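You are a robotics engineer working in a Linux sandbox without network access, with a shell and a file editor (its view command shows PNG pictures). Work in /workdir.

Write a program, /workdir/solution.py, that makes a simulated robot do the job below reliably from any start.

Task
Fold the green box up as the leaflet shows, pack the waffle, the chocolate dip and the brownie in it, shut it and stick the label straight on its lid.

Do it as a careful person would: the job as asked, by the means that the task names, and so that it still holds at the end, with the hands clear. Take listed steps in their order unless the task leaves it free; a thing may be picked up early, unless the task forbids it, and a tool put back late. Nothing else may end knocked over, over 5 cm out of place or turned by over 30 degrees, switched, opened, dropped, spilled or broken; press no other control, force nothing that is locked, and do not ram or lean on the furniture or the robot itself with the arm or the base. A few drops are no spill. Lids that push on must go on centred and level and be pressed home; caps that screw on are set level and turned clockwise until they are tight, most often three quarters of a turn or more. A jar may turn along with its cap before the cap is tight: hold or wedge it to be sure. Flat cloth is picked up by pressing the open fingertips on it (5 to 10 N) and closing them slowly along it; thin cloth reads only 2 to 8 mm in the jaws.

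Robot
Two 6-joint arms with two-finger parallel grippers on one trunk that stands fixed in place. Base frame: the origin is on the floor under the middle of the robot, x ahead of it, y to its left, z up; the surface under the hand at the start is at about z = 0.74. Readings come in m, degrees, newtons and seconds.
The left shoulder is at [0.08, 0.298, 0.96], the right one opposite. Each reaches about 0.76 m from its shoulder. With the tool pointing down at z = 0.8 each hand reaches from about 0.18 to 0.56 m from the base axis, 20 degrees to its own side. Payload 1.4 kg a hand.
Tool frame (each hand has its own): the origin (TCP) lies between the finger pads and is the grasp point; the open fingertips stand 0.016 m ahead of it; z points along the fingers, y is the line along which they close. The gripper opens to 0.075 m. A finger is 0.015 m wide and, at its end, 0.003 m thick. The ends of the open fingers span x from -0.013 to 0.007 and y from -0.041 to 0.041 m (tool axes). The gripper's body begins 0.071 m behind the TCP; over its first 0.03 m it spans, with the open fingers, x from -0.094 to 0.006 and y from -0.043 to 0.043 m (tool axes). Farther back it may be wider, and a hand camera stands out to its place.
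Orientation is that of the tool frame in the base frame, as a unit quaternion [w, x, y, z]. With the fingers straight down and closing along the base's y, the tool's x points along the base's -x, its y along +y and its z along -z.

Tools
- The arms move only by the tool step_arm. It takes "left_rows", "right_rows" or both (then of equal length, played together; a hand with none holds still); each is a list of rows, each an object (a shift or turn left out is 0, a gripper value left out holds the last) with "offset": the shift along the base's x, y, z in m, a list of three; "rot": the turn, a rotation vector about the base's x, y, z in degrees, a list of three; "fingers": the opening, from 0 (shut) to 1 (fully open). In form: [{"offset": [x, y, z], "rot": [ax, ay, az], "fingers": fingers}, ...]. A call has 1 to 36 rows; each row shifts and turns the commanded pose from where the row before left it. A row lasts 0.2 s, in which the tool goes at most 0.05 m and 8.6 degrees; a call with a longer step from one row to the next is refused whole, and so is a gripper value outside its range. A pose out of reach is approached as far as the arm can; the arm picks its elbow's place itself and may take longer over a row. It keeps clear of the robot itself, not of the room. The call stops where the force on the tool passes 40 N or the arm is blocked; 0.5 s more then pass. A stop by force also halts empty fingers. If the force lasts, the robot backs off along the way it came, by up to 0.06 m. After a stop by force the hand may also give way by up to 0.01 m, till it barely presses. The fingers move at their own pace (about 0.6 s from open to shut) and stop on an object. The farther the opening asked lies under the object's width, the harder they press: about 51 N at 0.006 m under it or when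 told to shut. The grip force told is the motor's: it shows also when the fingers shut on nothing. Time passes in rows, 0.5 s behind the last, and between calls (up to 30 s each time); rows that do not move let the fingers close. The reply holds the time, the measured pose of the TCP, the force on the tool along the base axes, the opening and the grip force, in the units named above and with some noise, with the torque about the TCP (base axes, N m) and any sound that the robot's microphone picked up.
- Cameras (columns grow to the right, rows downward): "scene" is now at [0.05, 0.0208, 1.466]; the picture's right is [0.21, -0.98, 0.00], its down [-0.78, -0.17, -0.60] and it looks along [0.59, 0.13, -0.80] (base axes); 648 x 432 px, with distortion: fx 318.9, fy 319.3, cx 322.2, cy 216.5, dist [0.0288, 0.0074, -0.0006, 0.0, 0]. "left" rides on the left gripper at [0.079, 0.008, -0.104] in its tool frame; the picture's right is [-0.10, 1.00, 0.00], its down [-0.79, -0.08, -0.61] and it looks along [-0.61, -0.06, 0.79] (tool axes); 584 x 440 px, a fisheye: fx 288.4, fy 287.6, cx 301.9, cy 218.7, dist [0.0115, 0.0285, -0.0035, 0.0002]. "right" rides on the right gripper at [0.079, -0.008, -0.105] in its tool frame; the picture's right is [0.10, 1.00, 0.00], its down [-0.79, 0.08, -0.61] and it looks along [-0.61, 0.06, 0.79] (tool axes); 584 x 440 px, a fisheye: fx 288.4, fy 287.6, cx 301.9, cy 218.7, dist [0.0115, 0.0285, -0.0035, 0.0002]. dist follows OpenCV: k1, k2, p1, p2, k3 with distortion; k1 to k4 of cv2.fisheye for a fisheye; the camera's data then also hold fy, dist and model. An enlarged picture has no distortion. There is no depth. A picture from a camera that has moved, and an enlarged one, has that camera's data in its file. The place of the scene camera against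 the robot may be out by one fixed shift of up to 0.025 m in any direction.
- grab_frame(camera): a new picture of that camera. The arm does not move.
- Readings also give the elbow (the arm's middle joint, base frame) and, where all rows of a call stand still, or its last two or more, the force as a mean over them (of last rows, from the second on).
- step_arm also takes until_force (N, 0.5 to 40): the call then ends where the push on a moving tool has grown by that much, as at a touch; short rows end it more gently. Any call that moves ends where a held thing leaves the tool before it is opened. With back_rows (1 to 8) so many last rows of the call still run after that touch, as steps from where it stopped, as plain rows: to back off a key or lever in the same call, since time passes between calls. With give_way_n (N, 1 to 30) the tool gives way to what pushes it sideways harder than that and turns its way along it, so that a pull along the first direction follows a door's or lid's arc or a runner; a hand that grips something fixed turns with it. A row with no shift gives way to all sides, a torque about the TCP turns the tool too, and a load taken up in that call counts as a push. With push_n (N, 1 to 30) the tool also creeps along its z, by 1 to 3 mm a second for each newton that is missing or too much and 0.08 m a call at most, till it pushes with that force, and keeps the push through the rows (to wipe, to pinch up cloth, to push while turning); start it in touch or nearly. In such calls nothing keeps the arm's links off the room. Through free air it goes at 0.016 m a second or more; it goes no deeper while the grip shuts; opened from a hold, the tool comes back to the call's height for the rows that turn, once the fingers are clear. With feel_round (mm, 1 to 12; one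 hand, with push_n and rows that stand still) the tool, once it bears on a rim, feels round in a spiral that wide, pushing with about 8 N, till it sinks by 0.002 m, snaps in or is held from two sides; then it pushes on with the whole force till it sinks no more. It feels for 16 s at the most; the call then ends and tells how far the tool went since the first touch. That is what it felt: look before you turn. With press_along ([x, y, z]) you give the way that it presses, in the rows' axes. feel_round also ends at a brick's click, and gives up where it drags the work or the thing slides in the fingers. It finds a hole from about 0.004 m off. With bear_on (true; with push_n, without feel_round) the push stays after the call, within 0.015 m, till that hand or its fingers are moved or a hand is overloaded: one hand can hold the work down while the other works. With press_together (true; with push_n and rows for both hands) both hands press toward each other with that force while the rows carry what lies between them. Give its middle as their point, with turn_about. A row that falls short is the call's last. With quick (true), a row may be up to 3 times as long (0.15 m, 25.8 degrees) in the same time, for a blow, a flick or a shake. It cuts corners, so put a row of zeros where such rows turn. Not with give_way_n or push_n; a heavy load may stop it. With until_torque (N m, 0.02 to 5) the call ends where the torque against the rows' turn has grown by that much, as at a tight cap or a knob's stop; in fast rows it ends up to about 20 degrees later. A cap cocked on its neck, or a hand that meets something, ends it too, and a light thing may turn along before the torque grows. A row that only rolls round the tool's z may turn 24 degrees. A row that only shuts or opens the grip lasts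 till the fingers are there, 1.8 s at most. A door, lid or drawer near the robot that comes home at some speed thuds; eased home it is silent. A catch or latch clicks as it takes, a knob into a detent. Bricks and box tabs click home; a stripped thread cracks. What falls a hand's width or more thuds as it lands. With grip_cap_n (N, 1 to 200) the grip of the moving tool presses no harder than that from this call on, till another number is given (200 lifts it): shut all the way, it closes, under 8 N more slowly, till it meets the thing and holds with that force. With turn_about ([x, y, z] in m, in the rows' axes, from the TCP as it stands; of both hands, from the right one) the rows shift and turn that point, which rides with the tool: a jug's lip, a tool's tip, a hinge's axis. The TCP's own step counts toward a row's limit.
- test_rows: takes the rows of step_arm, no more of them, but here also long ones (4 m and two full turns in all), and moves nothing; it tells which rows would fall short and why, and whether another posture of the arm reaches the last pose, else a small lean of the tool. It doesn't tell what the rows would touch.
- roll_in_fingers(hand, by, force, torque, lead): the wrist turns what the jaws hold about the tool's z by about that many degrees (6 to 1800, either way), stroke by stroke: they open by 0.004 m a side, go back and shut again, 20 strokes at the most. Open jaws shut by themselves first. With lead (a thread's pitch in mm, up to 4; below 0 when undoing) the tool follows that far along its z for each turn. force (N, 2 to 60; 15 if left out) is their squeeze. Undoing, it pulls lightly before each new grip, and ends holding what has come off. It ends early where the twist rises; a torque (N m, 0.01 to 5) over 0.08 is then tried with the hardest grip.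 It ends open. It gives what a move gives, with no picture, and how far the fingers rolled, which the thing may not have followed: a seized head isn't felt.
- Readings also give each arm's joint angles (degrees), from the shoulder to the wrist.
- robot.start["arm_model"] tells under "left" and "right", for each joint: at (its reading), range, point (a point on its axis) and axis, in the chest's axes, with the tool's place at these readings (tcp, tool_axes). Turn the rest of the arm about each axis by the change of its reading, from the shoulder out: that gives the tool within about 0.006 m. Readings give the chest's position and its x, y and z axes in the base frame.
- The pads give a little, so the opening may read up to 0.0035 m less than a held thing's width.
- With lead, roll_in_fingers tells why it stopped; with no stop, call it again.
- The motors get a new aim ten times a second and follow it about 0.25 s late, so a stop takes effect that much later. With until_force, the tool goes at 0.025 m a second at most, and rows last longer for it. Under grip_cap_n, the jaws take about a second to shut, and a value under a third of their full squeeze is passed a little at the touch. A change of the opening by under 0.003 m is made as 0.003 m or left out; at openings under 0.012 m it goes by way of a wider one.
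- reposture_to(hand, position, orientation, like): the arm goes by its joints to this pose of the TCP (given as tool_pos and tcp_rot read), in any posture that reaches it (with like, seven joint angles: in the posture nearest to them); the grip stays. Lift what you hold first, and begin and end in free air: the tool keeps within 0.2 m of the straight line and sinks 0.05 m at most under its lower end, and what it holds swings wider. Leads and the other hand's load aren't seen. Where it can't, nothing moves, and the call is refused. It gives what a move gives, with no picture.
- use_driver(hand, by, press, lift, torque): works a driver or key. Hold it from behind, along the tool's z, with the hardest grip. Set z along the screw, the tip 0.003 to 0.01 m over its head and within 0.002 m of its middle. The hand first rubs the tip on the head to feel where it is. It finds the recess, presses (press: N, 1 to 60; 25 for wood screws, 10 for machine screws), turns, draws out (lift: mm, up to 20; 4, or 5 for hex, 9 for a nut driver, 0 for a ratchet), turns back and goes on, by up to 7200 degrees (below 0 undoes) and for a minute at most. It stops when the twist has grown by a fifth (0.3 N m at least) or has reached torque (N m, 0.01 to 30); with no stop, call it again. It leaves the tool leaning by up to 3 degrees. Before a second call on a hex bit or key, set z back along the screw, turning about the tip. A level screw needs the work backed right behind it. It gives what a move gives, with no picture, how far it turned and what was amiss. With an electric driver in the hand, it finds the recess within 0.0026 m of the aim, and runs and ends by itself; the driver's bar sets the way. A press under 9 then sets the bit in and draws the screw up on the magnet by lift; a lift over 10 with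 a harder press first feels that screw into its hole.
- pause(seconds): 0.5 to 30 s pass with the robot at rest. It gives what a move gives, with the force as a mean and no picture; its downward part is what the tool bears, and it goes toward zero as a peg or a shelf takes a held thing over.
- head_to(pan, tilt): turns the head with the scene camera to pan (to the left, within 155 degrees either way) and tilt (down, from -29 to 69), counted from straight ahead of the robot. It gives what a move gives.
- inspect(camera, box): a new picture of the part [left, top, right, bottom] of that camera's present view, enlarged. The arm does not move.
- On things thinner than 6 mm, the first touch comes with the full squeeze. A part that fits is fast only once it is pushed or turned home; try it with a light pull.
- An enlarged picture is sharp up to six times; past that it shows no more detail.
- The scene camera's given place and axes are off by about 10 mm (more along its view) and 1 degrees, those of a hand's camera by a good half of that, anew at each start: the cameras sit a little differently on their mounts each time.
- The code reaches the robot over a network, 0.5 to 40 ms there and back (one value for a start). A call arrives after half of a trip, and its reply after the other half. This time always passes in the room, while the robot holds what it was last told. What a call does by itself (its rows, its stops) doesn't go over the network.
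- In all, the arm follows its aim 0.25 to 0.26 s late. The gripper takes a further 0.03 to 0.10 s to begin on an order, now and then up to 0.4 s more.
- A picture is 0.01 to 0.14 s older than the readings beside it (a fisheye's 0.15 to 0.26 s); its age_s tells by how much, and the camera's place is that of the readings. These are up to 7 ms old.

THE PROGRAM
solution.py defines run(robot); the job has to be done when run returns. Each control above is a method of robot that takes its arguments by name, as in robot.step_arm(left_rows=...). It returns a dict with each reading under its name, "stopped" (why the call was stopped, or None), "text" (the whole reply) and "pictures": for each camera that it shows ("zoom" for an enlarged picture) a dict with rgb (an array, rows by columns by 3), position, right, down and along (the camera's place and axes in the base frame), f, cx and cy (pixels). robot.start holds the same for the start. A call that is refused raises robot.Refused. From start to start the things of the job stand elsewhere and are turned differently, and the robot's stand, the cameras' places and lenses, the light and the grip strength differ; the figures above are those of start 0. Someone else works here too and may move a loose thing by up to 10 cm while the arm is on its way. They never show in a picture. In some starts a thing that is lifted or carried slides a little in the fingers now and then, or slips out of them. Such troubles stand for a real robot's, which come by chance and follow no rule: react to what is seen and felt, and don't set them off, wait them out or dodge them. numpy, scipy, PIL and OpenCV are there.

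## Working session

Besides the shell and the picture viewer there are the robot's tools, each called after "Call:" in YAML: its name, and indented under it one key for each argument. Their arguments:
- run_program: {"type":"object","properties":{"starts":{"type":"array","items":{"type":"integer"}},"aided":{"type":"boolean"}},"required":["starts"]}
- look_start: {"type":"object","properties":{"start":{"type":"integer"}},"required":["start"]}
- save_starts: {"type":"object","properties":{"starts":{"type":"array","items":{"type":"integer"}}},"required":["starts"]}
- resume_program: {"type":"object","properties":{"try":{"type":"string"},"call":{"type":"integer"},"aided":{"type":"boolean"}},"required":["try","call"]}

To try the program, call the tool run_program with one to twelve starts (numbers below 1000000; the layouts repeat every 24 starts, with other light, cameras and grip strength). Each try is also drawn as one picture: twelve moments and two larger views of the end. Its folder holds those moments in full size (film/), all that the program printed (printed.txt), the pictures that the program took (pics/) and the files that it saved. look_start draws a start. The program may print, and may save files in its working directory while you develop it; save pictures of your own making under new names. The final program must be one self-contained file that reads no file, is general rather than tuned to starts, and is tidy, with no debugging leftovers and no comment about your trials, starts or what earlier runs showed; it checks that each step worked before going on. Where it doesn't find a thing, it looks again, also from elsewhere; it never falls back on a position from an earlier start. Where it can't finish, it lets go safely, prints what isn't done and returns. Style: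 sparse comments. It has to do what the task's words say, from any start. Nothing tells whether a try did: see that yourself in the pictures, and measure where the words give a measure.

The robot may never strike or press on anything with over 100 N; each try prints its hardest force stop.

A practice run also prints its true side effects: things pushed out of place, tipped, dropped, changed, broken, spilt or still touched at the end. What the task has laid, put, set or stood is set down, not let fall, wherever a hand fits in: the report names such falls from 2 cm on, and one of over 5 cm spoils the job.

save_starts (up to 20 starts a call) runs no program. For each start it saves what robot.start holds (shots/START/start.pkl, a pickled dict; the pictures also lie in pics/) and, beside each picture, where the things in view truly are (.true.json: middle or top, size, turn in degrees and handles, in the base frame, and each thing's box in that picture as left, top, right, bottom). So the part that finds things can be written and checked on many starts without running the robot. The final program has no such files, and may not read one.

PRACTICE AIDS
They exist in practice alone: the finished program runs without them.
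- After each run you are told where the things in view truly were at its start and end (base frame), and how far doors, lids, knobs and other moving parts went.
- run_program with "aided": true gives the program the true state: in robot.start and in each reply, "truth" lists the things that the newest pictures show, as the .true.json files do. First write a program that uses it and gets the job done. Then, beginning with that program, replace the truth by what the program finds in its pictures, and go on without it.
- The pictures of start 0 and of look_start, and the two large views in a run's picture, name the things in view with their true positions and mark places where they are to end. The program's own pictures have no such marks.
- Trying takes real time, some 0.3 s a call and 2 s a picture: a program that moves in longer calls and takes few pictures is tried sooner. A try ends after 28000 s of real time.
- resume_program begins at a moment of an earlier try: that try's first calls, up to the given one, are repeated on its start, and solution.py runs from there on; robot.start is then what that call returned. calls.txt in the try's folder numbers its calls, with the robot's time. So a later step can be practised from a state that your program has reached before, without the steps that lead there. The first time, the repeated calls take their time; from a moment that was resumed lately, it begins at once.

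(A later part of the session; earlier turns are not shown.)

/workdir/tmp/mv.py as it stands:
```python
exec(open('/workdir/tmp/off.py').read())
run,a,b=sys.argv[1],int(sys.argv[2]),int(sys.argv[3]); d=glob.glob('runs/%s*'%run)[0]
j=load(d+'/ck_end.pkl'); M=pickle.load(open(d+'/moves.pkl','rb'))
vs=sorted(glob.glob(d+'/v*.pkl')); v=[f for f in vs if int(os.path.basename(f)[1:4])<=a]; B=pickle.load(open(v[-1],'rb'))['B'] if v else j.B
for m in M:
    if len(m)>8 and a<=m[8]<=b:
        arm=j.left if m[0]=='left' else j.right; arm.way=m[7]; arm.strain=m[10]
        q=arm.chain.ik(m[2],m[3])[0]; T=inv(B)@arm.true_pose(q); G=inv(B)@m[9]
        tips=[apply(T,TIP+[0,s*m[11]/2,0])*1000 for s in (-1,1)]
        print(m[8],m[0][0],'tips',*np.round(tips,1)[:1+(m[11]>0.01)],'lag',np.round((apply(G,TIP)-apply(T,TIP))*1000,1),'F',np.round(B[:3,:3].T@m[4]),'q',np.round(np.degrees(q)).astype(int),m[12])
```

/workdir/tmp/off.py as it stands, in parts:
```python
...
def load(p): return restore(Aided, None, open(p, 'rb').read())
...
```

Call:
run_program:
  starts: [0,2,4,6,9,13,19]
  aided: true

```text
start 0: the program ran to its end; ended at 201 s after 131 calls; force stops 0; side effects: waffle box is still touched; picture: runs/070_start0/film.png
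truly, at the start (base frame, m): green box middle [0.432, 0.085, 0.741], turned -76.0 degrees; waffle middle [0.457, 0.403, 0.749], turned 129.0 degrees; green box inside top [0.435, 0.086, 0.743], turned -76.0 degrees; chocolate dip middle [0.32, 0.573, 0.748], turned -28.0 degrees; brownie middle [0.336, 0.398, 0.748], turned 170.0 degrees; label middle [0.402, -0.283, 0.815], turned -84.0 degrees; label feeder middle [0.439, -0.279, 0.777], turned -84.0 degrees; green box left inner wall middle [0.379, 0.29, 0.741], turned to 0.0 degrees (shut 90.0, open 0.0); green box left front ear middle [0.309, 0.185, 0.741], turned to -0.0 degrees (shut 90.0, open 0.0); green box left wall top middle [0.388, 0.255, 0.741], turned to 0.0 degrees (shut 90.0, open 0.0); green box left outer wall middle [0.397, 0.219, 0.741], turned to 0.0 degrees (shut 90.0, open 0.0); green box left back ear middle [0.491, 0.233, 0.741], turned to 0.0 degrees (shut 90.0, open 0.0); green box front wall middle [0.339, 0.062, 0.741], turned to 0.0 degrees (shut 90.0, open 0.0); green box right inner wall middle [0.485, -0.119, 0.741], turned to 0.0 degrees (shut 90.0, open 0.0); green box back wall middle [0.524, 0.109, 0.741], turned to -0.0 degrees (shut 90.0, open 0.0); green box right front ear middle [0.372, -0.062, 0.741], turned to -0.0 degrees (shut 90.0, open 0.0)
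truly, at the end (base frame, m): green box middle [0.429, 0.083, 0.741], turned -87.0 degrees; waffle middle [0.465, 0.426, 0.749], turned 128.0 degrees; green box inside top [0.433, 0.083, 0.743], turned -87.0 degrees; chocolate dip middle [0.32, 0.573, 0.748], turned -28.0 degrees; brownie middle [0.336, 0.398, 0.748], turned 170.0 degrees; green box back wall middle [0.525, 0.087, 0.741], turned to 0.0 degrees (shut 90.0, open 0.0); green box right outer wall middle [0.436, -0.055, 0.741], turned to 0.0 degrees (shut 90.0, open 0.0); green box right back ear middle [0.529, -0.04, 0.742], turned to 0.0 degrees (shut 90.0, open 0.0); green box front wall middle [0.334, 0.078, 0.742], turned to 0.4 degrees (shut 90.0, open 0.0); green box right wall top middle [0.438, -0.092, 0.741], turned to -0.0 degrees (shut 90.0, open 0.0); green box right front ear middle [0.341, -0.049, 0.742], turned to 0.0 degrees (shut 90.0, open 0.0); green box left back ear middle [0.519, 0.185, 0.769], turned to 93.1 degrees (shut 90.0, open 0.0); green box lid middle [0.619, 0.091, 0.741], turned to -0.0 degrees (shut 90.0, open 0.0); green box right inner wall middle [0.439, -0.129, 0.742], turned to 0.0 degrees (shut 90.0, open 0.0); green box left outer wall middle [0.423, 0.22, 0.741], turned to -0.0 degrees (shut 90.0, open 0.0); green box right lid wing middle [0.625, -0.026, 0.742], turned to 0.0 degrees (shut 90.0, open 0.0)
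truly, parts that move: green box left inner wall turns from 90 (shut) to 0 (open) degrees: 0 at the start, 0 to 0 on the way, 0 at the end; green box left front ear turns from 90 (shut) to 0 (open) degrees: -0 at the start, -0 to 65.7 on the way, 31.7 at the end; green box left wall top turns from 90 (shut) to 0 (open) degrees: 0 at the start, 0 to 0 on the way, 0 at the end; green box left outer wall turns from 90 (shut) to 0 (open) degrees: 0 at the start, 0 to 0 on the way, -0 at the end; green box left back ear turns from 90 (shut) to 0 (open) degrees: 0 at the start, 0 to 172 on the way, 93.1 at the end; green box front wall turns from 90 (shut) to 0 (open) degrees: 0 at the start, 0 to 0.5 on the way, 0.4 at the end; green box right inner wall turns from 90 (shut) to 0 (open) degrees: 0 at the start, 0 to 0 on the way, 0 at the end; green box back wall turns from 90 (shut) to 0 (open) degrees: -0 at the start, -0 to -0 on the way, 0 at the end

start 2: the program ran to its end; ended at 215 s after 146 calls; force stops 0; side effects: waffle box is still touched; picture: runs/070_start2/film.png
truly, at the start (base frame, m): green box middle [0.404, -0.057, 0.741], turned -89.0 degrees; waffle middle [0.737, 0.215, 0.749], turned 39.0 degrees; green box inside top [0.408, -0.057, 0.743], turned -89.0 degrees; chocolate dip middle [0.379, 0.241, 0.748], turned -14.0 degrees; brownie middle [0.619, 0.247, 0.748], turned 58.0 degrees; label middle [0.387, -0.423, 0.815], turned -121.0 degrees; green box right front ear middle [0.312, -0.186, 0.741], turned to -0.0 degrees (shut 90.0, open 0.0); green box right outer wall middle [0.406, -0.194, 0.741], turned to 0.0 degrees (shut 90.0, open 0.0); green box right wall top middle [0.407, -0.232, 0.741], turned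 to 0.0 degrees (shut 90.0, open 0.0); green box right inner wall middle [0.407, -0.268, 0.741], turned to 0.0 degrees (shut 90.0, open 0.0); green box front wall middle [0.309, -0.058, 0.741], turned to 0.0 degrees (shut 90.0, open 0.0); green box right back ear middle [0.5, -0.183, 0.741], turned to 0.0 degrees (shut 90.0, open 0.0); green box back wall middle [0.5, -0.055, 0.741], turned to -0.0 degrees (shut 90.0, open 0.0); green box right lid wing middle [0.596, -0.171, 0.741], turned to 0.0 degrees (shut 90.0, open 0.0); green box left front ear middle [0.308, 0.069, 0.741], turned to -0.0 degrees (shut 90.0, open 0.0); label feeder middle [0.42, -0.442, 0.777], turned -121.0 degrees
truly, at the end (base frame, m): green box middle [0.419, 0.044, 0.741], turned -90.0 degrees; waffle middle [0.737, 0.215, 0.749], turned 39.0 degrees; green box inside top [0.423, 0.044, 0.743], turned -90.0 degrees; chocolate dip middle [0.37, 0.346, 0.748], turned -14.0 degrees; brownie middle [0.619, 0.247, 0.748], turned 58.0 degrees; label middle [0.387, -0.423, 0.815], turned -121.0 degrees; green box back wall middle [0.514, 0.043, 0.741], turned to 0.0 degrees (shut 90.0, open 0.0); green box right outer wall middle [0.418, -0.093, 0.741], turned to 0.0 degrees (shut 90.0, open 0.0); green box right back ear middle [0.512, -0.084, 0.742], turned to 0.0 degrees (shut 90.0, open 0.0); green box front wall middle [0.324, 0.045, 0.742], turned to 0.4 degrees (shut 90.0, open 0.0); green box right wall top middle [0.417, -0.131, 0.742], turned to 0.0 degrees (shut 90.0, open 0.0); green box right front ear middle [0.324, -0.083, 0.742], turned to 0.0 degrees (shut 90.0, open 0.0); green box left back ear middle [0.514, 0.142, 0.769], turned to 92.7 degrees (shut 90.0, open 0.0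); green box lid middle [0.608, 0.043, 0.741], turned to -0.0 degrees (shut 90.0, open 0.0); green box left outer wall middle [0.42, 0.182, 0.742], turned to 0.0 degrees (shut 90.0, open 0.0); green box right inner wall middle [0.417, -0.167, 0.742], turned to 0.0 degrees (shut 90.0, open 0.0)
truly, parts that move: green box right front ear turns from 90 (shut) to 0 (open) degrees: -0 at the start, -0 to -0 on the way, 0 at the end; green box right outer wall turns from 90 (shut) to 0 (open) degrees: 0 at the start, 0 to 0 on the way, 0 at the end; green box right wall top turns from 90 (shut) to 0 (open) degrees: 0 at the start, 0 to 0.3 on the way, 0 at the end; green box right inner wall turns from 90 (shut) to 0 (open) degrees: 0 at the start, 0 to 0 on the way, 0 at the end; green box front wall turns from 90 (shut) to 0 (open) degrees: 0 at the start, 0 to 0.4 on the way, 0.4 at the end; green box right back ear turns from 90 (shut) to 0 (open) degrees: 0 at the start, 0 to 0 on the way, 0 at the end; green box back wall turns from 90 (shut) to 0 (open) degrees: -0 at the start, -0 to -0 on the way, 0 at the end; green box right lid wing turns from 90 (shut) to 0 (open) degrees: 0 at the start, 0 to 0 on the way, 0 at the end

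start 4: the program ran to its end; ended at 249 s after 170 calls; force stops 0; side effects: waffle box is still touched; picture: runs/070_start4/film.png
truly, at the start (base frame, m): green box middle [0.465, -0.068, 0.741], turned -49.0 degrees; waffle middle [0.615, 0.276, 0.749], turned -153.0 degrees; green box inside top [0.468, -0.066, 0.743], turned -49.0 degrees; chocolate dip middle [0.406, 0.312, 0.748], turned 69.0 degrees; brownie middle [0.42, 0.2, 0.748], turned 177.0 degrees; label middle [0.491, -0.455, 0.815], turned -99.0 degrees; green box left inner wall middle [0.327, 0.092, 0.741], turned to 0.0 degrees (shut 90.0, open 0.0); green box left wall top middle [0.351, 0.064, 0.741], turned to 0.0 degrees (shut 90.0, open 0.0); label feeder middle [0.528, -0.461, 0.777], turned -99.0 degrees; green box left outer wall middle [0.375, 0.036, 0.741], turned to 0.0 degrees (shut 90.0, open 0.0); green box left front ear middle [0.31, -0.033, 0.741], turned to -0.0 degrees (shut 90.0, open 0.0); green box left back ear middle [0.453, 0.09, 0.741], turned to 0.0 degrees (shut 90.0, open 0.0); green box left lid wing middle [0.532, 0.145, 0.741], turned to 0.0 degrees (shut 90.0, open 0.0); green box front wall middle [0.393, -0.13, 0.741], turned to 0.0 degrees (shut 90.0, open 0.0); green box back wall middle [0.537, -0.006, 0.741], turned to -0.0 degrees (shut 90.0, open 0.0); green box right front ear middle [0.477, -0.226, 0.741], turned to -0.0 degrees (shut 90.0, open 0.0)
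truly, at the end (base frame, m): green box middle [0.417, 0.043, 0.741], turned -86.0 degrees; waffle middle [0.615, 0.276, 0.749], turned -153.0 degrees; green box inside top [0.421, 0.044, 0.743], turned -86.0 degrees; chocolate dip middle [0.402, 0.373, 0.748], turned 69.0 degrees; brownie middle [0.501, 0.37, 0.748], turned 176.0 degrees; label middle [0.491, -0.455, 0.815], turned -99.0 degrees; green box back wall middle [0.513, 0.049, 0.741], turned to 0.0 degrees (shut 90.0, open 0.0); green box right outer wall middle [0.425, -0.094, 0.742], turned to 0.0 degrees (shut 90.0, open 0.0); green box right back ear middle [0.519, -0.078, 0.742], turned to 0.1 degrees (shut 90.0, open 0.0); green box front wall middle [0.322, 0.037, 0.742], turned to 0.3 degrees (shut 90.0, open 0.0); green box right wall top middle [0.428, -0.131, 0.742], turned to 0.2 degrees (shut 90.0, open 0.0); green box right front ear middle [0.331, -0.09, 0.742], turned to 0.0 degrees (shut 90.0, open 0.0); green box left back ear middle [0.505, 0.147, 0.769], turned to 92.7 degrees (shut 90.0, open 0.0); green box right inner wall middle [0.43, -0.168, 0.742], turned to -0.0 degrees (shut 90.0, open 0.0); green box lid middle [0.606, 0.055, 0.741], turned to -0.0 degrees (shut 90.0, open 0.0); green box left outer wall middle [0.409, 0.181, 0.742], turned to 0.0 degrees (shut 90.0, open 0.0)
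truly, parts that move: green box left inner wall turns from 90 (shut) to 0 (open) degrees: 0 at the start, 0 to 0.2 on the way, 0.1 at the end; green box left wall top turns from 90 (shut) to 0 (open) degrees: 0 at the start, -0.2 to 0.1 on the way, -0 at the end; green box left outer wall turns from 90 (shut) to 0 (open) degrees: 0 at the start, 0 to 0 on the way, 0 at the end; green box left front ear turns from 90 (shut) to 0 (open) degrees: -0 at the start, -0 to 69.4 on the way, 34.1 at the end; green box left back ear turns from 90 (shut) to 0 (open) degrees: 0 at the start, 0 to 172 on the way, 92.7 at the end; green box left lid wing turns from 90 (shut) to 0 (open) degrees: 0 at the start, 0 to 0 on the way, 0 at the end; green box front wall turns from 90 (shut) to 0 (open) degrees: 0 at the start, -0.1 to 0.4 on the way, 0.3 at the end; green box back wall turns from 90 (shut) to 0 (open) degrees: -0 at the start, -0 to -0 on the way, 0 at the end

start 6: the program ran to its end; ended at 227 s after 145 calls; force stops 0; side effects: waffle box is still touched; picture: runs/070_start6/film.png
truly, at the start (base frame, m): green box middle [0.464, 0.207, 0.741], turned 160.0 degrees; waffle middle [0.487, 0.477, 0.749], turned 83.0 degrees; green box inside top [0.463, 0.203, 0.743], turned 160.0 degrees; chocolate dip middle [0.34, 0.428, 0.748], turned -86.0 degrees; brownie middle [0.276, 0.526, 0.748], turned -27.0 degrees; label middle [0.31, -0.199, 0.815], turned -95.0 degrees; green box right lid wing middle [0.289, 0.069, 0.741], turned to 0.0 degrees (shut 90.0, open 0.0); green box lid middle [0.399, 0.029, 0.741], turned to -0.0 degrees (shut 90.0, open 0.0); green box right back ear middle [0.312, 0.162, 0.741], turned to 0.0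 degrees (shut 90.0, open 0.0); green box tuck flap middle [0.368, -0.056, 0.741], turned to -0.0 degrees (shut 90.0, open 0.0); green box back wall middle [0.432, 0.117, 0.741], turned to -0.0 degrees (shut 90.0, open 0.0); green box right outer wall middle [0.335, 0.254, 0.741], turned to 0.0 degrees (shut 90.0, open 0.0); label feeder middle [0.348, -0.202, 0.777], turned -95.0 degrees; green box right wall top middle [0.3, 0.267, 0.741], turned to 0.0 degrees (shut 90.0, open 0.0); green box right inner wall middle [0.266, 0.28, 0.741], turned to 0.0 degrees (shut 90.0, open 0.0); green box left lid wing middle [0.509, -0.012, 0.741], turned to 0.0 degrees (shut 90.0, open 0.0)
truly, at the end (base frame, m): green box middle [0.426, 0.122, 0.741], turned -90.0 degrees; waffle middle [0.487, 0.477, 0.749], turned 83.0 degrees; green box inside top [0.43, 0.122, 0.743], turned -90.0 degrees; chocolate dip middle [0.34, 0.428, 0.748], turned -86.0 degrees; brownie middle [0.276, 0.526, 0.748], turned -27.0 degrees; label middle [0.31, -0.199, 0.815], turned -95.0 degrees; green box back wall middle [0.522, 0.121, 0.741], turned to 0.0 degrees (shut 90.0, open 0.0); green box right outer wall middle [0.425, -0.016, 0.742], turned to 0.0 degrees (shut 90.0, open 0.0); green box right back ear middle [0.519, -0.007, 0.742], turned to 0.0 degrees (shut 90.0, open 0.0); green box front wall middle [0.331, 0.122, 0.742], turned to 0.1 degrees (shut 90.0, open 0.0); green box right wall top middle [0.425, -0.053, 0.742], turned to -0.1 degrees (shut 90.0, open 0.0); green box right front ear middle [0.331, -0.005, 0.742], turned to 0.0 degrees (shut 90.0, open 0.0); green box left back ear middle [0.521, 0.219, 0.769], turned to 93.8 degrees (shut 90.0, open 0.0); green box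 lid middle [0.615, 0.12, 0.741], turned to -0.0 degrees (shut 90.0, open 0.0); green box right inner wall middle [0.425, -0.09, 0.742], turned to 0.1 degrees (shut 90.0, open 0.0); green box left outer wall middle [0.427, 0.259, 0.742], turned to 0.0 degrees (shut 90.0, open 0.0)
truly, parts that move: green box right lid wing turns from 90 (shut) to 0 (open) degrees: 0 at the start, 0 to 0.1 on the way, 0.1 at the end; green box lid turns from 90 (shut) to 0 (open) degrees: -0 at the start, -0 to -0 on the way, -0 at the end; green box right back ear turns from 90 (shut) to 0 (open) degrees: 0 at the start, 0 to 0 on the way, 0 at the end; green box tuck flap turns from 90 (shut) to 0 (open) degrees: -0 at the start, -0 to -0 on the way, 0 at the end; green box back wall turns from 90 (shut) to 0 (open) degrees: -0 at the start, -0 to -0 on the way, 0 at the end; green box right outer wall turns from 90 (shut) to 0 (open) degrees: 0 at the start, 0 to 0 on the way, 0 at the end; green box right wall top turns from 90 (shut) to 0 (open) degrees: 0 at the start, -0.1 to 0.1 on the way, -0.1 at the end; green box right inner wall turns from 90 (shut) to 0 (open) degrees: 0 at the start, 0 to 0.1 on the way, 0.1 at the end

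start 9: the program ran to its end; ended at 245 s after 160 calls; force stops 0; side effects: waffle box is still touched; picture: runs/070_start9/film.png
truly, at the start (base frame, m): green box middle [0.397, -0.025, 0.741], turned -87.0 degrees; waffle middle [0.607, 0.253, 0.749], turned -78.0 degrees; green box inside top [0.401, -0.025, 0.743], turned -87.0 degrees; chocolate dip middle [0.5, 0.401, 0.748], turned 154.0 degrees; brownie middle [0.375, 0.326, 0.748], turned -4.0 degrees; label middle [0.546, -0.444, 0.815], turned -97.0 degrees; green box right front ear middle [0.31, -0.158, 0.741], turned to -0.0 degrees (shut 90.0, open 0.0); green box front wall middle [0.301, -0.031, 0.741], turned to 0.0 degrees (shut 90.0, open 0.0); green box right outer wall middle [0.405, -0.163, 0.741], turned to 0.0 degrees (shut 90.0, open 0.0); green box right wall top middle [0.407, -0.2, 0.741], turned to 0.0 degrees (shut 90.0, open 0.0); green box right inner wall middle [0.409, -0.237, 0.741], turned to 0.0 degrees (shut 90.0, open 0.0); green box right back ear middle [0.498, -0.147, 0.741], turned to 0.0 degrees (shut 90.0, open 0.0); green box back wall middle [0.492, -0.02, 0.741], turned to -0.0 degrees (shut 90.0, open 0.0); green box left front ear middle [0.295, 0.096, 0.741], turned to -0.0 degrees (shut 90.0, open 0.0); green box left outer wall middle [0.389, 0.112, 0.741], turned to 0.0 degrees (shut 90.0, open 0.0); green box left wall top middle [0.386, 0.149, 0.741], turned to 0.0 degrees (shut 90.0, open 0.0)
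truly, at the end (base frame, m): green box middle [0.421, 0.039, 0.741], turned -91.0 degrees; waffle middle [0.655, 0.301, 0.749], turned -81.0 degrees; green box inside top [0.425, 0.039, 0.743], turned -91.0 degrees; chocolate dip middle [0.5, 0.401, 0.748], turned 154.0 degrees; brownie middle [0.375, 0.326, 0.748], turned -4.0 degrees; label middle [0.546, -0.444, 0.815], turned -97.0 degrees; green box back wall middle [0.516, 0.038, 0.741], turned to 0.0 degrees (shut 90.0, open 0.0); green box right outer wall middle [0.419, -0.099, 0.742], turned to 0.0 degrees (shut 90.0, open 0.0); green box right back ear middle [0.514, -0.089, 0.742], turned to 0.0 degrees (shut 90.0, open 0.0); green box front wall middle [0.325, 0.04, 0.742], turned to 0.1 degrees (shut 90.0, open 0.0); green box right wall top middle [0.419, -0.136, 0.742], turned to -0.0 degrees (shut 90.0, open 0.0); green box right front ear middle [0.325, -0.088, 0.742], turned to 0.0 degrees (shut 90.0, open 0.0); green box left back ear middle [0.516, 0.136, 0.769], turned to 95.0 degrees (shut 90.0, open 0.0); green box lid middle [0.61, 0.037, 0.741], turned to -0.0 degrees (shut 90.0, open 0.0); green box left outer wall middle [0.422, 0.176, 0.742], turned to 0.0 degrees (shut 90.0, open 0.0); green box right inner wall middle [0.419, -0.173, 0.742], turned to 0.1 degrees (shut 90.0, open 0.0)
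truly, parts that move: green box right front ear turns from 90 (shut) to 0 (open) degrees: -0 at the start, -0 to -0 on the way, 0 at the end; green box front wall turns from 90 (shut) to 0 (open) degrees: 0 at the start, 0 to 0.1 on the way, 0.1 at the end; green box right outer wall turns from 90 (shut) to 0 (open) degrees: 0 at the start, 0 to 0 on the way, 0 at the end; green box right wall top turns from 90 (shut) to 0 (open) degrees: 0 at the start, 0 to 0.2 on the way, -0 at the end; green box right inner wall turns from 90 (shut) to 0 (open) degrees: 0 at the start, 0 to 0.1 on the way, 0.1 at the end; green box right back ear turns from 90 (shut) to 0 (open) degrees: 0 at the start, 0 to 0 on the way, 0 at the end; green box back wall turns from 90 (shut) to 0 (open) degrees: -0 at the start, -0 to -0 on the way, 0 at the end; green box left front ear turns from 90 (shut) to 0 (open) degrees: -0 at the start, -0 to 66.7 on the way, 33 at the end

start 13: the program ran to its end; ended at 488 s after 304 calls; force stops 0; side effects: waffle box is still touched; picture: runs/070_start13/film.png
truly, at the start (base frame, m): green box middle [0.551, 0.025, 0.741], turned 59.0 degrees; waffle middle [0.537, 0.402, 0.749], turned -91.0 degrees; green box inside top [0.547, 0.027, 0.743], turned 59.0 degrees; chocolate dip middle [0.41, 0.321, 0.748], turned 25.0 degrees; label middle [0.44, -0.296, 0.815], turned -92.0 degrees; green box tuck flap middle [0.311, 0.169, 0.741], turned to -0.0 degrees (shut 90.0, open 0.0); green box lid middle [0.388, 0.123, 0.741], turned to -0.0 degrees (shut 90.0, open 0.0); green box right lid wing middle [0.449, 0.223, 0.741], turned to 0.0 degrees (shut 90.0, open 0.0); green box left lid wing middle [0.327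, 0.022, 0.741], turned to 0.0 degrees (shut 90.0, open 0.0); green box left back ear middle [0.404, -0.036, 0.741], turned to 0.0 degrees (shut 90.0, open 0.0); green box back wall middle [0.469, 0.074, 0.741], turned to -0.0 degrees (shut 90.0, open 0.0); green box right back ear middle [0.536, 0.183, 0.741], turned to 0.0 degrees (shut 90.0, open 0.0); green box left inner wall middle [0.441, -0.156, 0.741], turned to 0.0 degrees (shut 90.0, open 0.0); green box left wall top middle [0.46, -0.125, 0.741], turned to 0.0 degrees (shut 90.0, open 0.0); green box left outer wall middle [0.479, -0.093, 0.741], turned to 0.0 degrees (shut 90.0, open 0.0); green box right outer wall middle [0.622, 0.142, 0.741], turned to 0.0 degrees (shut 90.0, open 0.0)
truly, at the end (base frame, m): green box middle [0.438, 0.059, 0.741], turned -88.0 degrees; waffle middle [0.547, 0.429, 0.749], turned -92.0 degrees; green box inside top [0.442, 0.059, 0.743], turned -88.0 degrees; chocolate dip middle [0.425, 0.383, 0.748], turned 25.0 degrees; brownie middle [0.737, 0.36, 0.748], turned -5.0 degrees; green box back wall middle [0.533, 0.062, 0.741], turned to 0.0 degrees (shut 90.0, open 0.0); green box right outer wall middle [0.442, -0.078, 0.742], turned to 0.0 degrees (shut 90.0, open 0.0); green box right back ear middle [0.536, -0.065, 0.742], turned to 0.1 degrees (shut 90.0, open 0.0); green box front wall middle [0.343, 0.056, 0.742], turned to 0.1 degrees (shut 90.0, open 0.0); green box right wall top middle [0.443, -0.116, 0.742], turned to -0.1 degrees (shut 90.0, open 0.0); green box right front ear middle [0.348, -0.071, 0.742], turned to 0.0 degrees (shut 90.0, open 0.0); green box left back ear middle [0.529, 0.161, 0.769], turned to 92.8 degrees (shut 90.0, open 0.0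); green box right inner wall middle [0.444, -0.152, 0.742], turned to 0.1 degrees (shut 90.0, open 0.0); green box lid middle [0.627, 0.065, 0.741], turned to -0.0 degrees (shut 90.0, open 0.0); green box left outer wall middle [0.434, 0.197, 0.741], turned to -0.0 degrees (shut 90.0, open 0.0); green box right lid wing middle [0.631, -0.052, 0.742], turned to 0.1 degrees (shut 90.0, open 0.0)
truly, parts that move: green box tuck flap turns from 90 (shut) to 0 (open) degrees: -0 at the start, -0 to -0 on the way, 0 at the end; green box lid turns from 90 (shut) to 0 (open) degrees: -0 at the start, -0 to -0 on the way, -0 at the end; green box right lid wing turns from 90 (shut) to 0 (open) degrees: 0 at the start, 0 to 0.1 on the way, 0.1 at the end; green box left lid wing turns from 90 (shut) to 0 (open) degrees: 0 at the start, 0 to 0.1 on the way, 0.1 at the end; green box left back ear turns from 90 (shut) to 0 (open) degrees: 0 at the start, 0 to 172 on the way, 92.8 at the end; green box back wall turns from 90 (shut) to 0 (open) degrees: -0 at the start, -0 to -0 on the way, 0 at the end; green box right back ear turns from 90 (shut) to 0 (open) degrees: 0 at the start, 0 to 0.1 on the way, 0.1 at the end; green box left inner wall turns from 90 (shut) to 0 (open) degrees: 0 at the start, 0 to 0.1 on the way, 0.1 at the end

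start 19: the program ran to its end; ended at 194 s after 125 calls; force stops 0; side effects: waffle box is still touched; picture: runs/070_start19/film.png
truly, at the start (base frame, m): green box middle [0.455, -0.081, 0.741], turned -119.0 degrees; waffle middle [0.627, 0.272, 0.749], turned 133.0 degrees; green box inside top [0.458, -0.083, 0.743], turned -119.0 degrees; chocolate dip middle [0.495, 0.284, 0.748], turned 61.0 degrees; brownie middle [0.396, 0.412, 0.748], turned 42.0 degrees; label middle [0.522, -0.446, 0.815], turned -98.0 degrees; green box right front ear middle [0.311, -0.147, 0.741], turned to -0.0 degrees (shut 90.0, open 0.0); green box front wall middle [0.372, -0.035, 0.741], turned to 0.0 degrees (shut 90.0, open 0.0); green box right outer wall middle [0.389, -0.201, 0.741], turned to 0.0 degrees (shut 90.0, open 0.0); green box right wall top middle [0.37, -0.234, 0.741], turned to 0.0 degrees (shut 90.0, open 0.0); green box right inner wall middle [0.353, -0.266, 0.741], turned to 0.0 degrees (shut 90.0, open 0.0); green box left front ear middle [0.434, 0.076, 0.741], turned to -0.0 degrees (shut 90.0, open 0.0); green box right back ear middle [0.476, -0.238, 0.741], turned to 0.0 degrees (shut 90.0, open 0.0); green box back wall middle [0.539, -0.127, 0.741], turned to -0.0 degrees (shut 90.0, open 0.0); green box left outer wall middle [0.521, 0.039, 0.741], turned to 0.0 degrees (shut 90.0, open 0.0); green box left wall top middle [0.539, 0.072, 0.741], turned to 0.0 degrees (shut 90.0, open 0.0)
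truly, at the end (base frame, m): green box middle [0.424, 0.046, 0.741], turned -92.0 degrees; waffle middle [0.627, 0.272, 0.749], turned 133.0 degrees; green box inside top [0.428, 0.046, 0.743], turned -92.0 degrees; chocolate dip middle [0.489, 0.369, 0.748], turned 62.0 degrees; brownie middle [0.396, 0.412, 0.748], turned 42.0 degrees; label middle [0.522, -0.446, 0.815], turned -98.0 degrees; green box back wall middle [0.52, 0.043, 0.742], turned to 0.0 degrees (shut 90.0, open 0.0); green box right outer wall middle [0.419, -0.091, 0.741], turned to 0.0 degrees (shut 90.0, open 0.0); green box right back ear middle [0.514, -0.084, 0.742], turned to 0.0 degrees (shut 90.0, open 0.0); green box front wall middle [0.329, 0.049, 0.742], turned to 0.3 degrees (shut 90.0, open 0.0); green box right wall top middle [0.418, -0.129, 0.742], turned to 0.1 degrees (shut 90.0, open 0.0); green box right front ear middle [0.326, -0.078, 0.742], turned to 0.0 degrees (shut 90.0, open 0.0); green box left back ear middle [0.521, 0.142, 0.769], turned to 92.7 degrees (shut 90.0, open 0.0); green box lid middle [0.613, 0.04, 0.742], turned to -0.0 degrees (shut 90.0, open 0.0); green box left outer wall middle [0.428, 0.184, 0.742], turned to 0.0 degrees (shut 90.0, open 0.0); green box right inner wall middle [0.417, -0.165, 0.742], turned to 0.2 degrees (shut 90.0, open 0.0)
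truly, parts that move: green box right front ear turns from 90 (shut) to 0 (open) degrees: -0 at the start, -0 to -0 on the way, 0 at the end; green box front wall turns from 90 (shut) to 0 (open) degrees: 0 at the start, 0 to 0.3 on the way, 0.3 at the end; green box right outer wall turns from 90 (shut) to 0 (open) degrees: 0 at the start, 0 to 0 on the way, 0 at the end; green box right wall top turns from 90 (shut) to 0 (open) degrees: 0 at the start, -0.2 to 0.4 on the way, 0.1 at the end; green box right inner wall turns from 90 (shut) to 0 (open) degrees: 0 at the start, 0 to 0.2 on the way, 0.2 at the end; green box left front ear turns from 90 (shut) to 0 (open) degrees: -0 at the start, -0 to 67.3 on the way, 33.3 at the end; green box right back ear turns from 90 (shut) to 0 (open) degrees: 0 at the start, 0 to 0 on the way, 0 at the end; green box back wall turns from 90 (shut) to 0 (open) degrees: -0 at the start, -0 to -0 on the way, 0 at the end
```

```bash
cd /workdir; tail -n 12 runs/070_start0/log.txt | cut -c1-330; for s in 2 4 6 9 13 19; do tail -n 4 runs/070_start$s/log.txt | head -2 | cut -c1-300; done
```

```text
[75] CKPT arrange call 75
[75] == fold_left
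[79] look box [0.429, 0.083, 0.741] -87 tilt 0 | 
[87] flat box [0.429, 0.083, 0.741] -87 tilt 0 | beL=172 l tip [-22.4  84.5   8. ] err [-1.5  0.5 -0.2] F [ 2.  5. 12.] w74
[90] look bearL box [0.429, 0.083, 0.741] -87 tilt 0 | beL=93
[100] look fearL box [0.429, 0.083, 0.741] -87 tilt 0 | beL=93
[110] look fearL box [0.429, 0.083, 0.741] -87 tilt 0 | beL=93
[120] look fearL box [0.429, 0.083, 0.741] -87 tilt 0 | beL=93
[130] look fearL box [0.429, 0.083, 0.741] -87 tilt 0 | beL=93
[130] TROUBLE the box's fearL panel stays at 0 degrees ['                     ~~~~~~~~~~~~~~~^^', '    self.until(self.lift_front_ear, L, "fearL", 9)', '  File "solution.py", line 1554, in until']
[131] end box [0.429, 0.083, 0.741] -87 tilt 0 | beL=93 
[131] CKPT end call 131
[145] look fearL box [0.419, 0.044, 0.741] -90 tilt 0 | beL=93
[145] TROUBLE the box's fearL panel stays at 0 degrees ['                     ~~~~~~~~~~~~~~~^^', '    self.until(self.lift_front_ear, L, "fearL", 9)', '  File "solution.py", line 1554, in until']
[169] look fearL box [0.417, 0.043, 0.741] -86 tilt 0 | beL=93
[169] TROUBLE the box's fearL panel stays at 0 degrees ['                     ~~~~~~~~~~~~~~~^^', '    self.until(self.lift_front_ear, L, "fearL", 9)', '  File "solution.py", line 1554, in until']
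[144] look fearL box [0.426, 0.122, 0.741] -90 tilt 0 | beL=94
[144] TROUBLE the box's fearL panel stays at 0 degrees ['                     ~~~~~~~~~~~~~~~^^', '    self.until(self.lift_front_ear, L, "fearL", 9)', '  File "solution.py", line 1554, in until']
[159] look fearL box [0.421, 0.039, 0.741] -91 tilt 0 | beL=95
[159] TROUBLE the box's fearL panel stays at 0 degrees ['                     ~~~~~~~~~~~~~~~^^', '    self.until(self.lift_front_ear, L, "fearL", 9)', '  File "solution.py", line 1554, in until']
[303] look fearL box [0.438, 0.059, 0.741] -88 tilt 0 | beL=93
[303] TROUBLE the box's fearL panel stays at 0 degrees ['                     ~~~~~~~~~~~~~~~^^', '    self.until(self.lift_front_ear, L, "fearL", 9)', '  File "solution.py", line 1554, in until']
[124] look fearL box [0.424, 0.046, 0.741] -92 tilt 0 | beL=93
[124] TROUBLE the box's fearL panel stays at 0 degrees ['                     ~~~~~~~~~~~~~~~^^', '    self.until(self.lift_front_ear, L, "fearL", 9)', '  File "solution.py", line 1554, in until']
```

```bash
cd /workdir && cat tmp/show.py; python3 tmp/show.py out.jpg 2 070_start0:79 070_start0:100 070_start4:169 070_start6:144; python3 -c "
import pickle,glob
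d=pickle.load(open(glob.glob('runs/070_start0/v100_*')[0],'rb')); print(list(d['truth']))"
```

```text
import sys,glob,pickle,cv2,numpy as np
# show.py out cols RUN:call ...
ims=[]
for a in sys.argv[3:]:
    r,c=a.split(':')
    for f in sorted(glob.glob('/workdir/runs/%s*/v%03d_*.pkl'%(r,int(c))))[:1]:
        d=pickle.load(open(f,'rb')); im=cv2.imdecode(d['rgb'],1)[:,:,::-1]; im=(255*(im/255.)**0.75).astype(np.uint8)
        s=min(760/im.shape[1],560/im.shape[0]); im=cv2.resize(im,None,fx=s,fy=s,interpolation=cv2.INTER_AREA); c_=np.zeros((560,760,3),np.uint8); c_[:im.shape[0],:im.shape[1]]=im[:560,:760]
        cv2.putText(c_,a+' '+d['tag'],(5,20),0,0.6,(0,255,255),2); ims.append(c_)
n=int(sys.argv[2]); ims+=[ims[0]*0]*(-len(ims)%n)
cv2.imwrite('/workdir/tmp/'+sys.argv[1],np.vstack([np.hstack(ims[i:i+n]) for i in range(0,len(ims),n)]))
['green box', 'waffle', 'inside', 'chocolate dip', 'brownie', 'label', 'back wall', 'right outer wall', 'right back ear', 'front wall', 'right wall top', 'right front ear', 'left back ear', 'lid', 'right inner wall', 'left outer wall']
```

View /workdir/tmp/out.jpg

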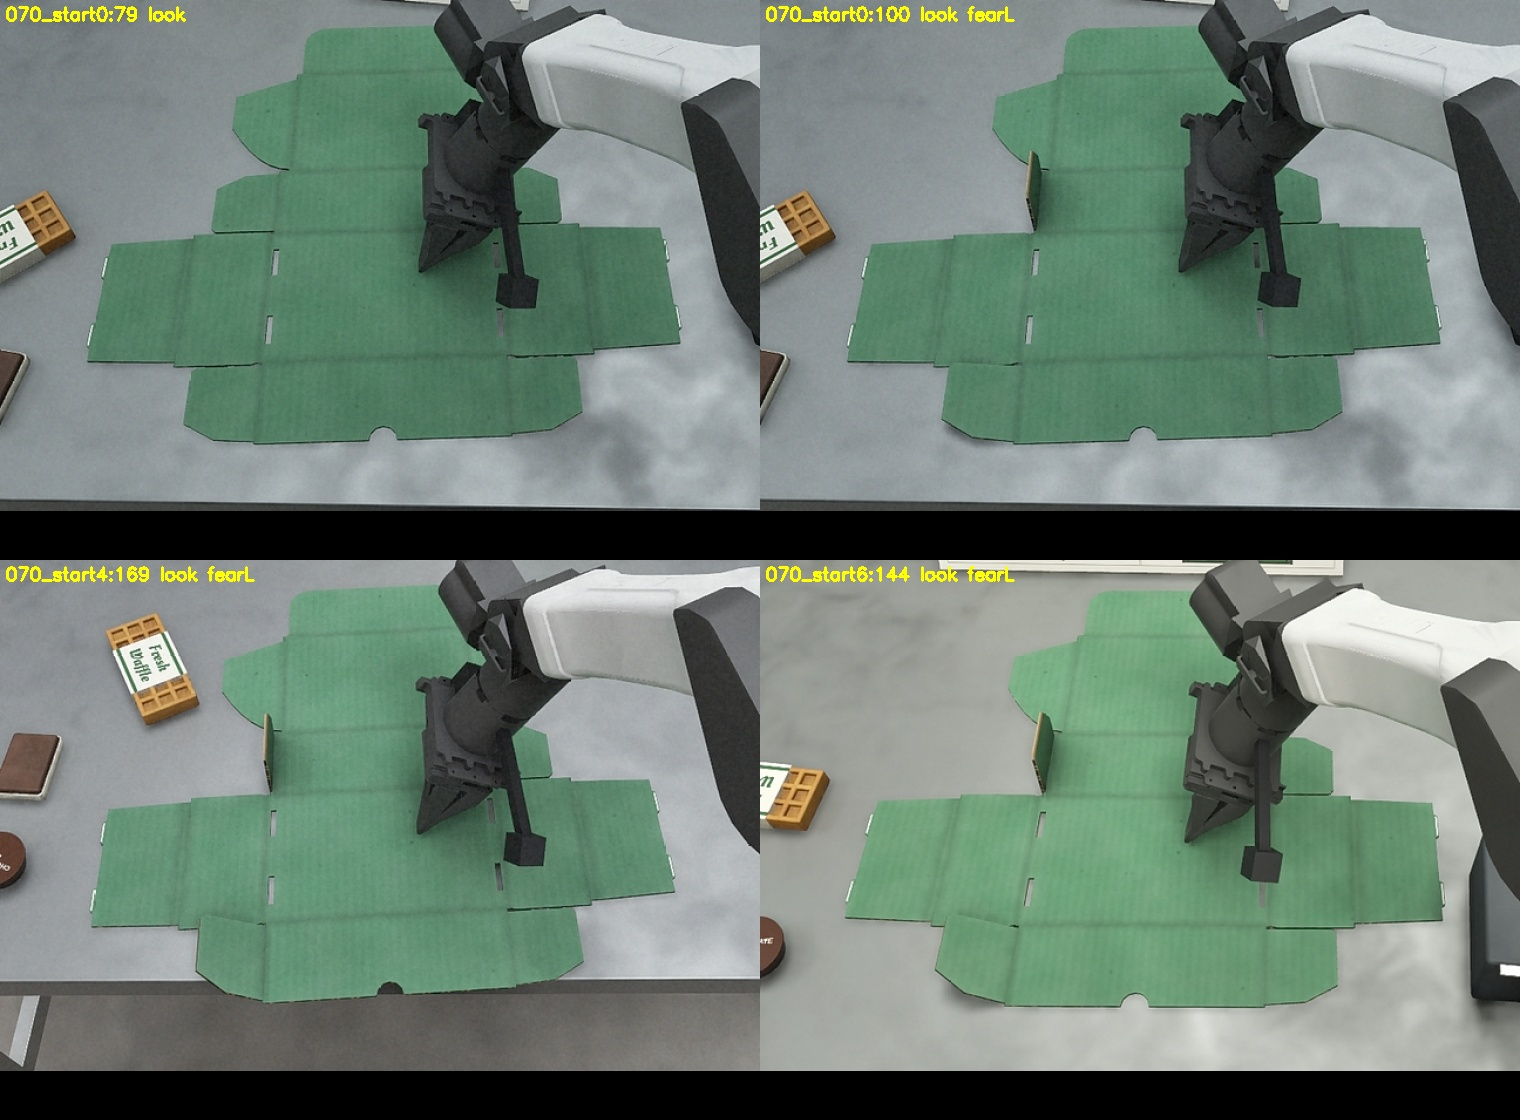

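```bash
cd /workdir && for s in 13 9 6; do echo == $s; grep -v "CKPT\|look fearL" runs/070_start$s/log.txt | sed 's/box \[.*//;s/ tilt 0//' | cut -c1-190 | awk '/dragged/{printf "%s%s%s ", $3,$4,$5; next}{print}' | head -60; done
```

```text
== 13
[0] == calibrate
[41] calibrated [9, 9] [True, True] 0.58
[41] == survey
[42] toff [-2.7  2.1  0. ]
[42] survey w[537, 402, 749],-91,t0 c[410, 321, 748],25,t0 b[736, 359, 748],-4,t0 l[440, -296, 815],-92,t0
[42] == choose_place
[42] == arrange
[49] gripped chocolate dip w[537, 402, 749],-91,t0 c[412, 317, 748],25,t0 b[736, 359, 748],-4,t0 l[440, -296, 815],-92,t0 l tip [181.4 274.3  -1.2] err [ 0.3  1.  -2.6] F [0. 1. 4.] w52
[64] set down w[537, 402, 749],-91,t0 c[426, 382, 751],25,t1 b[736, 359, 748],-4,t0 l[440, -296, 815],-92,t0 l tip [244.4 295.8   2.1] err [-0.5 -0.6  0.7] F [-0.  0. -3.] w52
[68] survey w[537, 402, 749],-91,t0 c[425, 383, 748],25,t0 b[736, 359, 748],-4,t0 l[440, -296, 815],-92,t0
[15.12.] [8.6.] [6.2.] [7.3.] [6.4.] [5.3.] [5.3.] [81] look 
[9.18.] [8.7.] [6.12.] [4.12.] [2.7.] [2.6.] [1.5.] [94] look 
[105] gripped waffle w[546, 402, 749],-91,t0 c[425, 383, 748],25,t0 b[736, 359, 748],-4,t0 l[440, -296, 815],-92,t0 l tip [ 14.4 373.8   3.7] err [ 4.4 -0.2  2.3] F [-0.  1. -0.] w45
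[109] survey w[546, 402, 749],-91,t0 c[425, 383, 748],25,t0 b[736, 359, 748],-4,t0 l[440, -296, 815],-92,t0
[115] gripped waffle w[550, 402, 749],-91,t0 c[425, 383, 748],25,t0 b[736, 359, 748],-4,t0 l[440, -296, 815],-92,t0 l tip [ 17.6 372.4  -2.4] err [-1.4 -1.6 -3.8] F [-1.  0.  2.] w46
[119] survey w[550, 402, 749],-91,t0 c[425, 383, 748],25,t0 b[736, 359, 748],-4,t0 l[440, -296, 815],-92,t0
[125] gripped waffle w[553, 402, 749],-92,t0 c[425, 383, 748],25,t0 b[736, 359, 748],-4,t0 l[440, -296, 815],-92,t0 l tip [ 21.5 372.7  -2.1] err [-1.5 -1.3 -3.5] F [2. 1. 4.] w47
[139] set down w[547, 429, 751],-92,t0 c[425, 383, 748],25,t0 b[736, 359, 748],-4,t0 l[440, -296, 815],-92,t0 l tip [ 14.6 400.    0.4] err [-1.5  0.6 -1. ] F [ 4.  1. -1.] w47
[143] survey w[547, 429, 749],-92,t0 c[425, 383, 748],25,t0 b[736, 359, 748],-4,t0 l[440, -296, 815],-92,t0
[5.13.] [8.13.] [7.15.] [4.8.] [3.6.] [3.5.] [2.5.] [156] look 
[7.8.] [10.27.] [8.7.] [3.4.] [2.3.] [1.3.] [168] look 
[8.20.] [13.18.] [5.3.] [4.3.] [3.3.] [179] look 
[10.16.] [14.6.] [7.1.] [5.3.] [5.3.] [4.3.] [191] look 
[9.29.] [6.6.] [5.5.] [4.4.] [201] look 
[5.23.] [4.7.] [4.4.] [4.3.] [211] look 
[4.13.] [3.11.] [3.7.] [3.4.] [221] look 
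[4.13.] [4.7.] [3.6.] [3.6.] [231] look 
[3.12.] [2.3.] [1.3.] [240] look 
[2.15.] [1.3.] [248] look 
[248] == fold_left
[252] look 
[260] flat 
[263] look bearL 
[303] TROUBLE the box's fearL panel stays at 0 degrees ['                     ~~~~~~~~~~~~~~~^^', '    self.until(self.lift_front_ear, L, "fearL", 9)', '  File "solution.py", line 1554, in u
[304] end 
== 9
[0] == calibrate
[41] calibrated [9, 9] [True, True] 0.56
[41] == survey
[42] toff [-1.2  0.5  0. ]
[42] survey w[607, 253, 749],-78,t0 c[500, 401, 748],154,t0 b[375, 326, 748],-4,t0 l[546, -444, 815],-97,t0
[42] == choose_place
[42] == arrange
[53] gripped waffle w[603, 252, 749],-78,t0 c[500, 401, 748],154,t0 b[375, 326, 748],-4,t0 l[546, -444, 815],-97,t0 l tip [-263.7  226.8    3.6] err [1.  1.6 0.5] F [-1.  3.  3.] w46
[57] survey w[603, 252, 749],-78,t0 c[500, 401, 748],154,t0 b[375, 326, 748],-4,t0 l[546, -444, 815],-97,t0
[70] gripped waffle w[597, 256, 749],-80,t0 c[500, 401, 748],154,t0 b[375, 326, 748],-4,t0 l[546, -444, 815],-97,t0 l tip [-260.9  221.5    1.5] err [4.1 0.5 0.1] F [ 0. -4.  0.] w46
[74] survey w[597, 256, 749],-80,t0 c[500, 401, 748],154,t0 b[375, 326, 748],-4,t0 l[546, -444, 815],-97,t0
[79] survey w[655, 301, 749],-81,t0 c[500, 401, 748],154,t0 b[375, 326, 748],-4,t0 l[546, -444, 815],-97,t0
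[14.16.] [1.5.] [0.4.] [0.4.] [0.3.] [90] look 
[8.9.] [4.5.] [2.3.] [2.3.] [100] look 
[100] == fold_left
[104] look 
[112] flat 
[115] look bearL 
[159] TROUBLE the box's fearL panel stays at 0 degrees ['                     ~~~~~~~~~~~~~~~^^', '    self.until(self.lift_front_ear, L, "fearL", 9)', '  File "solution.py", line 1554, in u
[160] end 
== 6
[0] == calibrate
[41] calibrated [9, 9] [True, True] 0.69
[41] == survey
[42] toff [-7.   2.4  0. ]
[42] survey w[487, 477, 749],83,t0 c[340, 428, 748],-86,t0 b[276, 526, 748],-27,t0 l[310, -199, 815],-95,t0
[42] == choose_place
[42] == arrange
[9.14.] [6.11.] [3.5.] [4.3.] [3.4.] [3.2.] [3.2.] [55] look 
[14.13.] [3.9.] [2.6.] [2.6.] [2.6.] [2.5.] [67] look 
[17.13.] [6.9.] [4.7.] [3.4.] [2.4.] [2.3.] [79] look 
[5.2.] [4.1.] [4.1.] [3.1.] [89] look 
[89] == fold_left
[93] look 
[101] flat 
[104] look bearL 
[144] TROUBLE the box's fearL panel stays at 0 degrees ['                     ~~~~~~~~~~~~~~~^^', '    self.until(self.lift_front_ear, L, "fearL", 9)', '  File "solution.py", line 1554, in u
[145] end 
```

```bash
cd /workdir && for s in 13 6 4 19; do echo == $s; grep "\] look box" runs/070_start$s/log.txt | sed 's/ tilt 0.*//;s/look box//' | tr '\n' ' '; echo; done; python3 tmp/mv.py 070_start13 201 222 | cut -c1-200
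```

```text
== 13
[81]  [0.494, 0.011, 0.742] 17 [94]  [0.527, 0.028, 0.742] 0 [156]  [0.53, 0.051, 0.742] -18 [168]  [0.54, 0.064, 0.742] -27 [179]  [0.531, 0.079, 0.742] -40 [191]  [0.467, 0.061, 0.742] -76 [201]  [0.46, 0.06, 0.742] -80 [211]  [0.454, 0.06, 0.742] -82 [221]  [0.448, 0.06, 0.742] -84 [231]  [0.445, 0.06, 0.742] -85 [240]  [0.443, 0.06, 0.742] -86 [248]  [0.437, 0.06, 0.742] -88 [252]  [0.437, 0.06, 0.741] -88 
== 6
[55]  [0.44, 0.195, 0.742] -156 [67]  [0.427, 0.172, 0.742] -133 [79]  [0.422, 0.132, 0.742] -94 [89]  [0.425, 0.127, 0.742] -92 [93]  [0.425, 0.127, 0.741] -92 
== 4
[100]  [0.423, 0.022, 0.742] -81 [109]  [0.417, 0.045, 0.742] -87 [113]  [0.417, 0.045, 0.741] -87 
== 19
[59]  [0.43, 0.033, 0.742] -96 [69]  [0.424, 0.047, 0.742] -92 [73]  [0.424, 0.047, 0.741] -92 
202 l tips [-174.    39.3   19.3] lag [0.3 6.3 5.3] F [ 0. -1.  1.] q [ 1 47 86 41 71  3] 
202 r tips [173.9 -58.2  20.8] lag [-0.4 12.6  4.8] F [-1.  0.  1.] q [17 45 91 37 75 19] 
203 l tips [-174.1   44.8   -0.6] lag [-0.9  1.2  0.6] F [-0.  0.  1.] q [ 0 50 87 37 71  3] 
203 r tips [173.4 -48.5   0.8] lag [ 1.6  2.5 -0.8] F [-1. -0.  2.] q [17 47 91 32 75 18] 
204 l tips [-175.5   46.1   -2.1] lag [ 0.5 -0.1  2.1] F [ 2. -1. 10.] q [ 0 50 87 37 71  3] 
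204 r tips [174.2 -48.    0.4] lag [ 0.8  2.  -0.4] F [ 0. -1. 11.] q [17 47 92 31 75 18] 
205 l tips [-174.    46.7   -1.6] lag [2.1 4.3 1.6] F [-1. -7.  9.] q [ 1 51 85 39 72  4] 
205 r tips [166.2 -85.4  -1.8] lag [-11.  -19.7   1.8] F [3. 5. 6.] q [ 20  38 110  18  78  22] 
206 l tips [-173.    46.9   -1.8] lag [2.7 7.5 1.8] F [-3. -3. 10.] q [ 1 52 83 40 71  4] 
206 r tips [ 160.6 -100.1   -1.7] lag [-14.1 -20.8   1.7] F [3. 5. 6.] q [ 22  36 114  16  80  23] 
207 l tips [-172.8   47.1   -1.9] lag [ 3.4 10.5  1.9] F [-2. -5. 10.] q [ 1 53 82 41 71  4] 
207 r tips [ 158.9 -102.8   -1.9] lag [-16.8 -22.1   1.9] F [4. 7. 6.] q [ 22  35 115  16  80  24] 
208 l tips [-172.8   47.2   -2. ] lag [ 4.  13.4  2. ] F [-4. -7.  8.] q [ 1 53 81 42 71  4] 
208 r tips [ 157.8 -104.1   -1.5] lag [-18.6 -22.6   1.5] F [4. 6. 7.] q [ 22  35 115  16  81  25] 
209 l tips [-172.4   50.3   23.8] lag [-0.4 -3.1  4.2] F [ 0. -0. -1.] q [ 0 50 79 47 71  4] 
209 r tips [157.8 -96.5  30.7] lag [ 0.  -7.7 -2.2] F [ 0. -0. -1.] q [ 22  31 113  21  81  24] 
210 l tips [-441.1 -138.6  233. ] lag [ 0.4 -0.6 -0.8] F [-2.  2.  0.] q [-42   5  97  78  88 -16] 
210 r tips [ 485.2 -307.3  230.3] lag [-1.  -2.4  1.9] F [-2. -2. -2.] q [-41   7  96  79  90 -16] 
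212 l tips [-173.6   42.2   18.1] lag [0.6 4.2 6.6] F [-0.  1.  1.] q [ 1 48 86 41 71  3] 
212 r tips [172.8 -71.1  21.5] lag [-2.4 13.   4.1] F [ 0. -0.  1.] q [17 42 95 35 75 19] 
213 l tips [-173.8   45.2   -0.9] lag [-0.5  1.6  0.9] F [ 0. -1.  1.] q [ 0 50 87 37 71  3] 
213 r tips [171.7 -60.7   0.5] lag [ 0.1  2.3 -0.5] F [-1. -1.  2.] q [17 45 96 30 75 19] 
214 l tips [-174.7   45.8   -2. ] lag [0.3 1.  2. ] F [ 0.  0. 10.] q [ 0 50 87 37 72  3] 
214 r tips [172.4 -60.2   0.1] lag [-0.5  1.8 -0.1] F [ 0. -1. 11.] q [17 45 96 29 75 19] 
215 l tips [-173.2   46.2   -1.8] lag [1.4 3.7 1.8] F [-1. -6.  8.] q [ 1 51 85 38 72  4] 
215 r tips [164.6 -94.9  -2. ] lag [ -8.1 -10.    2. ] F [2. 5. 6.] q [ 20  38 110  20  78  22] 
216 l tips [-172.4   46.5   -2.1] lag [1.7 6.4 2.1] F [-3. -3. 10.] q [ 1 52 84 39 71  4] 
216 r tips [163.6 -96.5  -1.9] lag [-13.6 -16.3   1.9] F [3. 6. 6.] q [ 21  37 111  18  79  23] 
217 l tips [-172.4   46.7   -2.2] lag [2.2 8.8 2.2] F [-3. -6.  9.] q [ 1 52 83 41 71  4] 
217 r tips [ 161.5 -100.1   -1.7] lag [-17.1 -19.4   1.7] F [4. 6. 6.] q [ 22  36 113  17  80  23] 
218 l tips [-172.3   46.7   -2.3] lag [ 2.6 11.4  2.3] F [-3. -5.  9.] q [ 1 53 82 41 71  4] 
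218 r tips [ 159.6 -102.9   -1.7] lag [-19.2 -20.4   1.7] F [5. 6. 7.] q [ 22  36 114  16  81  24] 
219 l tips [-171.6   49.3   24.3] lag [-0.7 -2.6  3.4] F [ 0.  1. -1.] q [ 1 49 81 45 71  4] 
219 r tips [159.6 -94.1  30.7] lag [-0.  -8.8 -2.4] F [-0. -0. -1.] q [ 22  31 111  22  81  24] 
220 l tips [-441.1 -137.5  233.3] lag [ 0.2 -1.8 -1. ] F [-1.  2.  1.] q [-41   5  97  77  88 -15] 
220 r tips [ 486.6 -308.1  231. ] lag [-2.4 -1.6  1.2] F [-3. -3. -2.] q [-41   7  95  79  90 -16] 
222 l tips [-171.3   40.2   18.8] lag [-0.4  6.9  6. ] F [-0. -1.  2.] q [ 1 47 86 41 71  4] 
222 r tips [169.5 -83.5  20.2] lag [-2.  13.2  5.5] F [-0.  0.  1.] q [18 40 99 33 75 20] 
```

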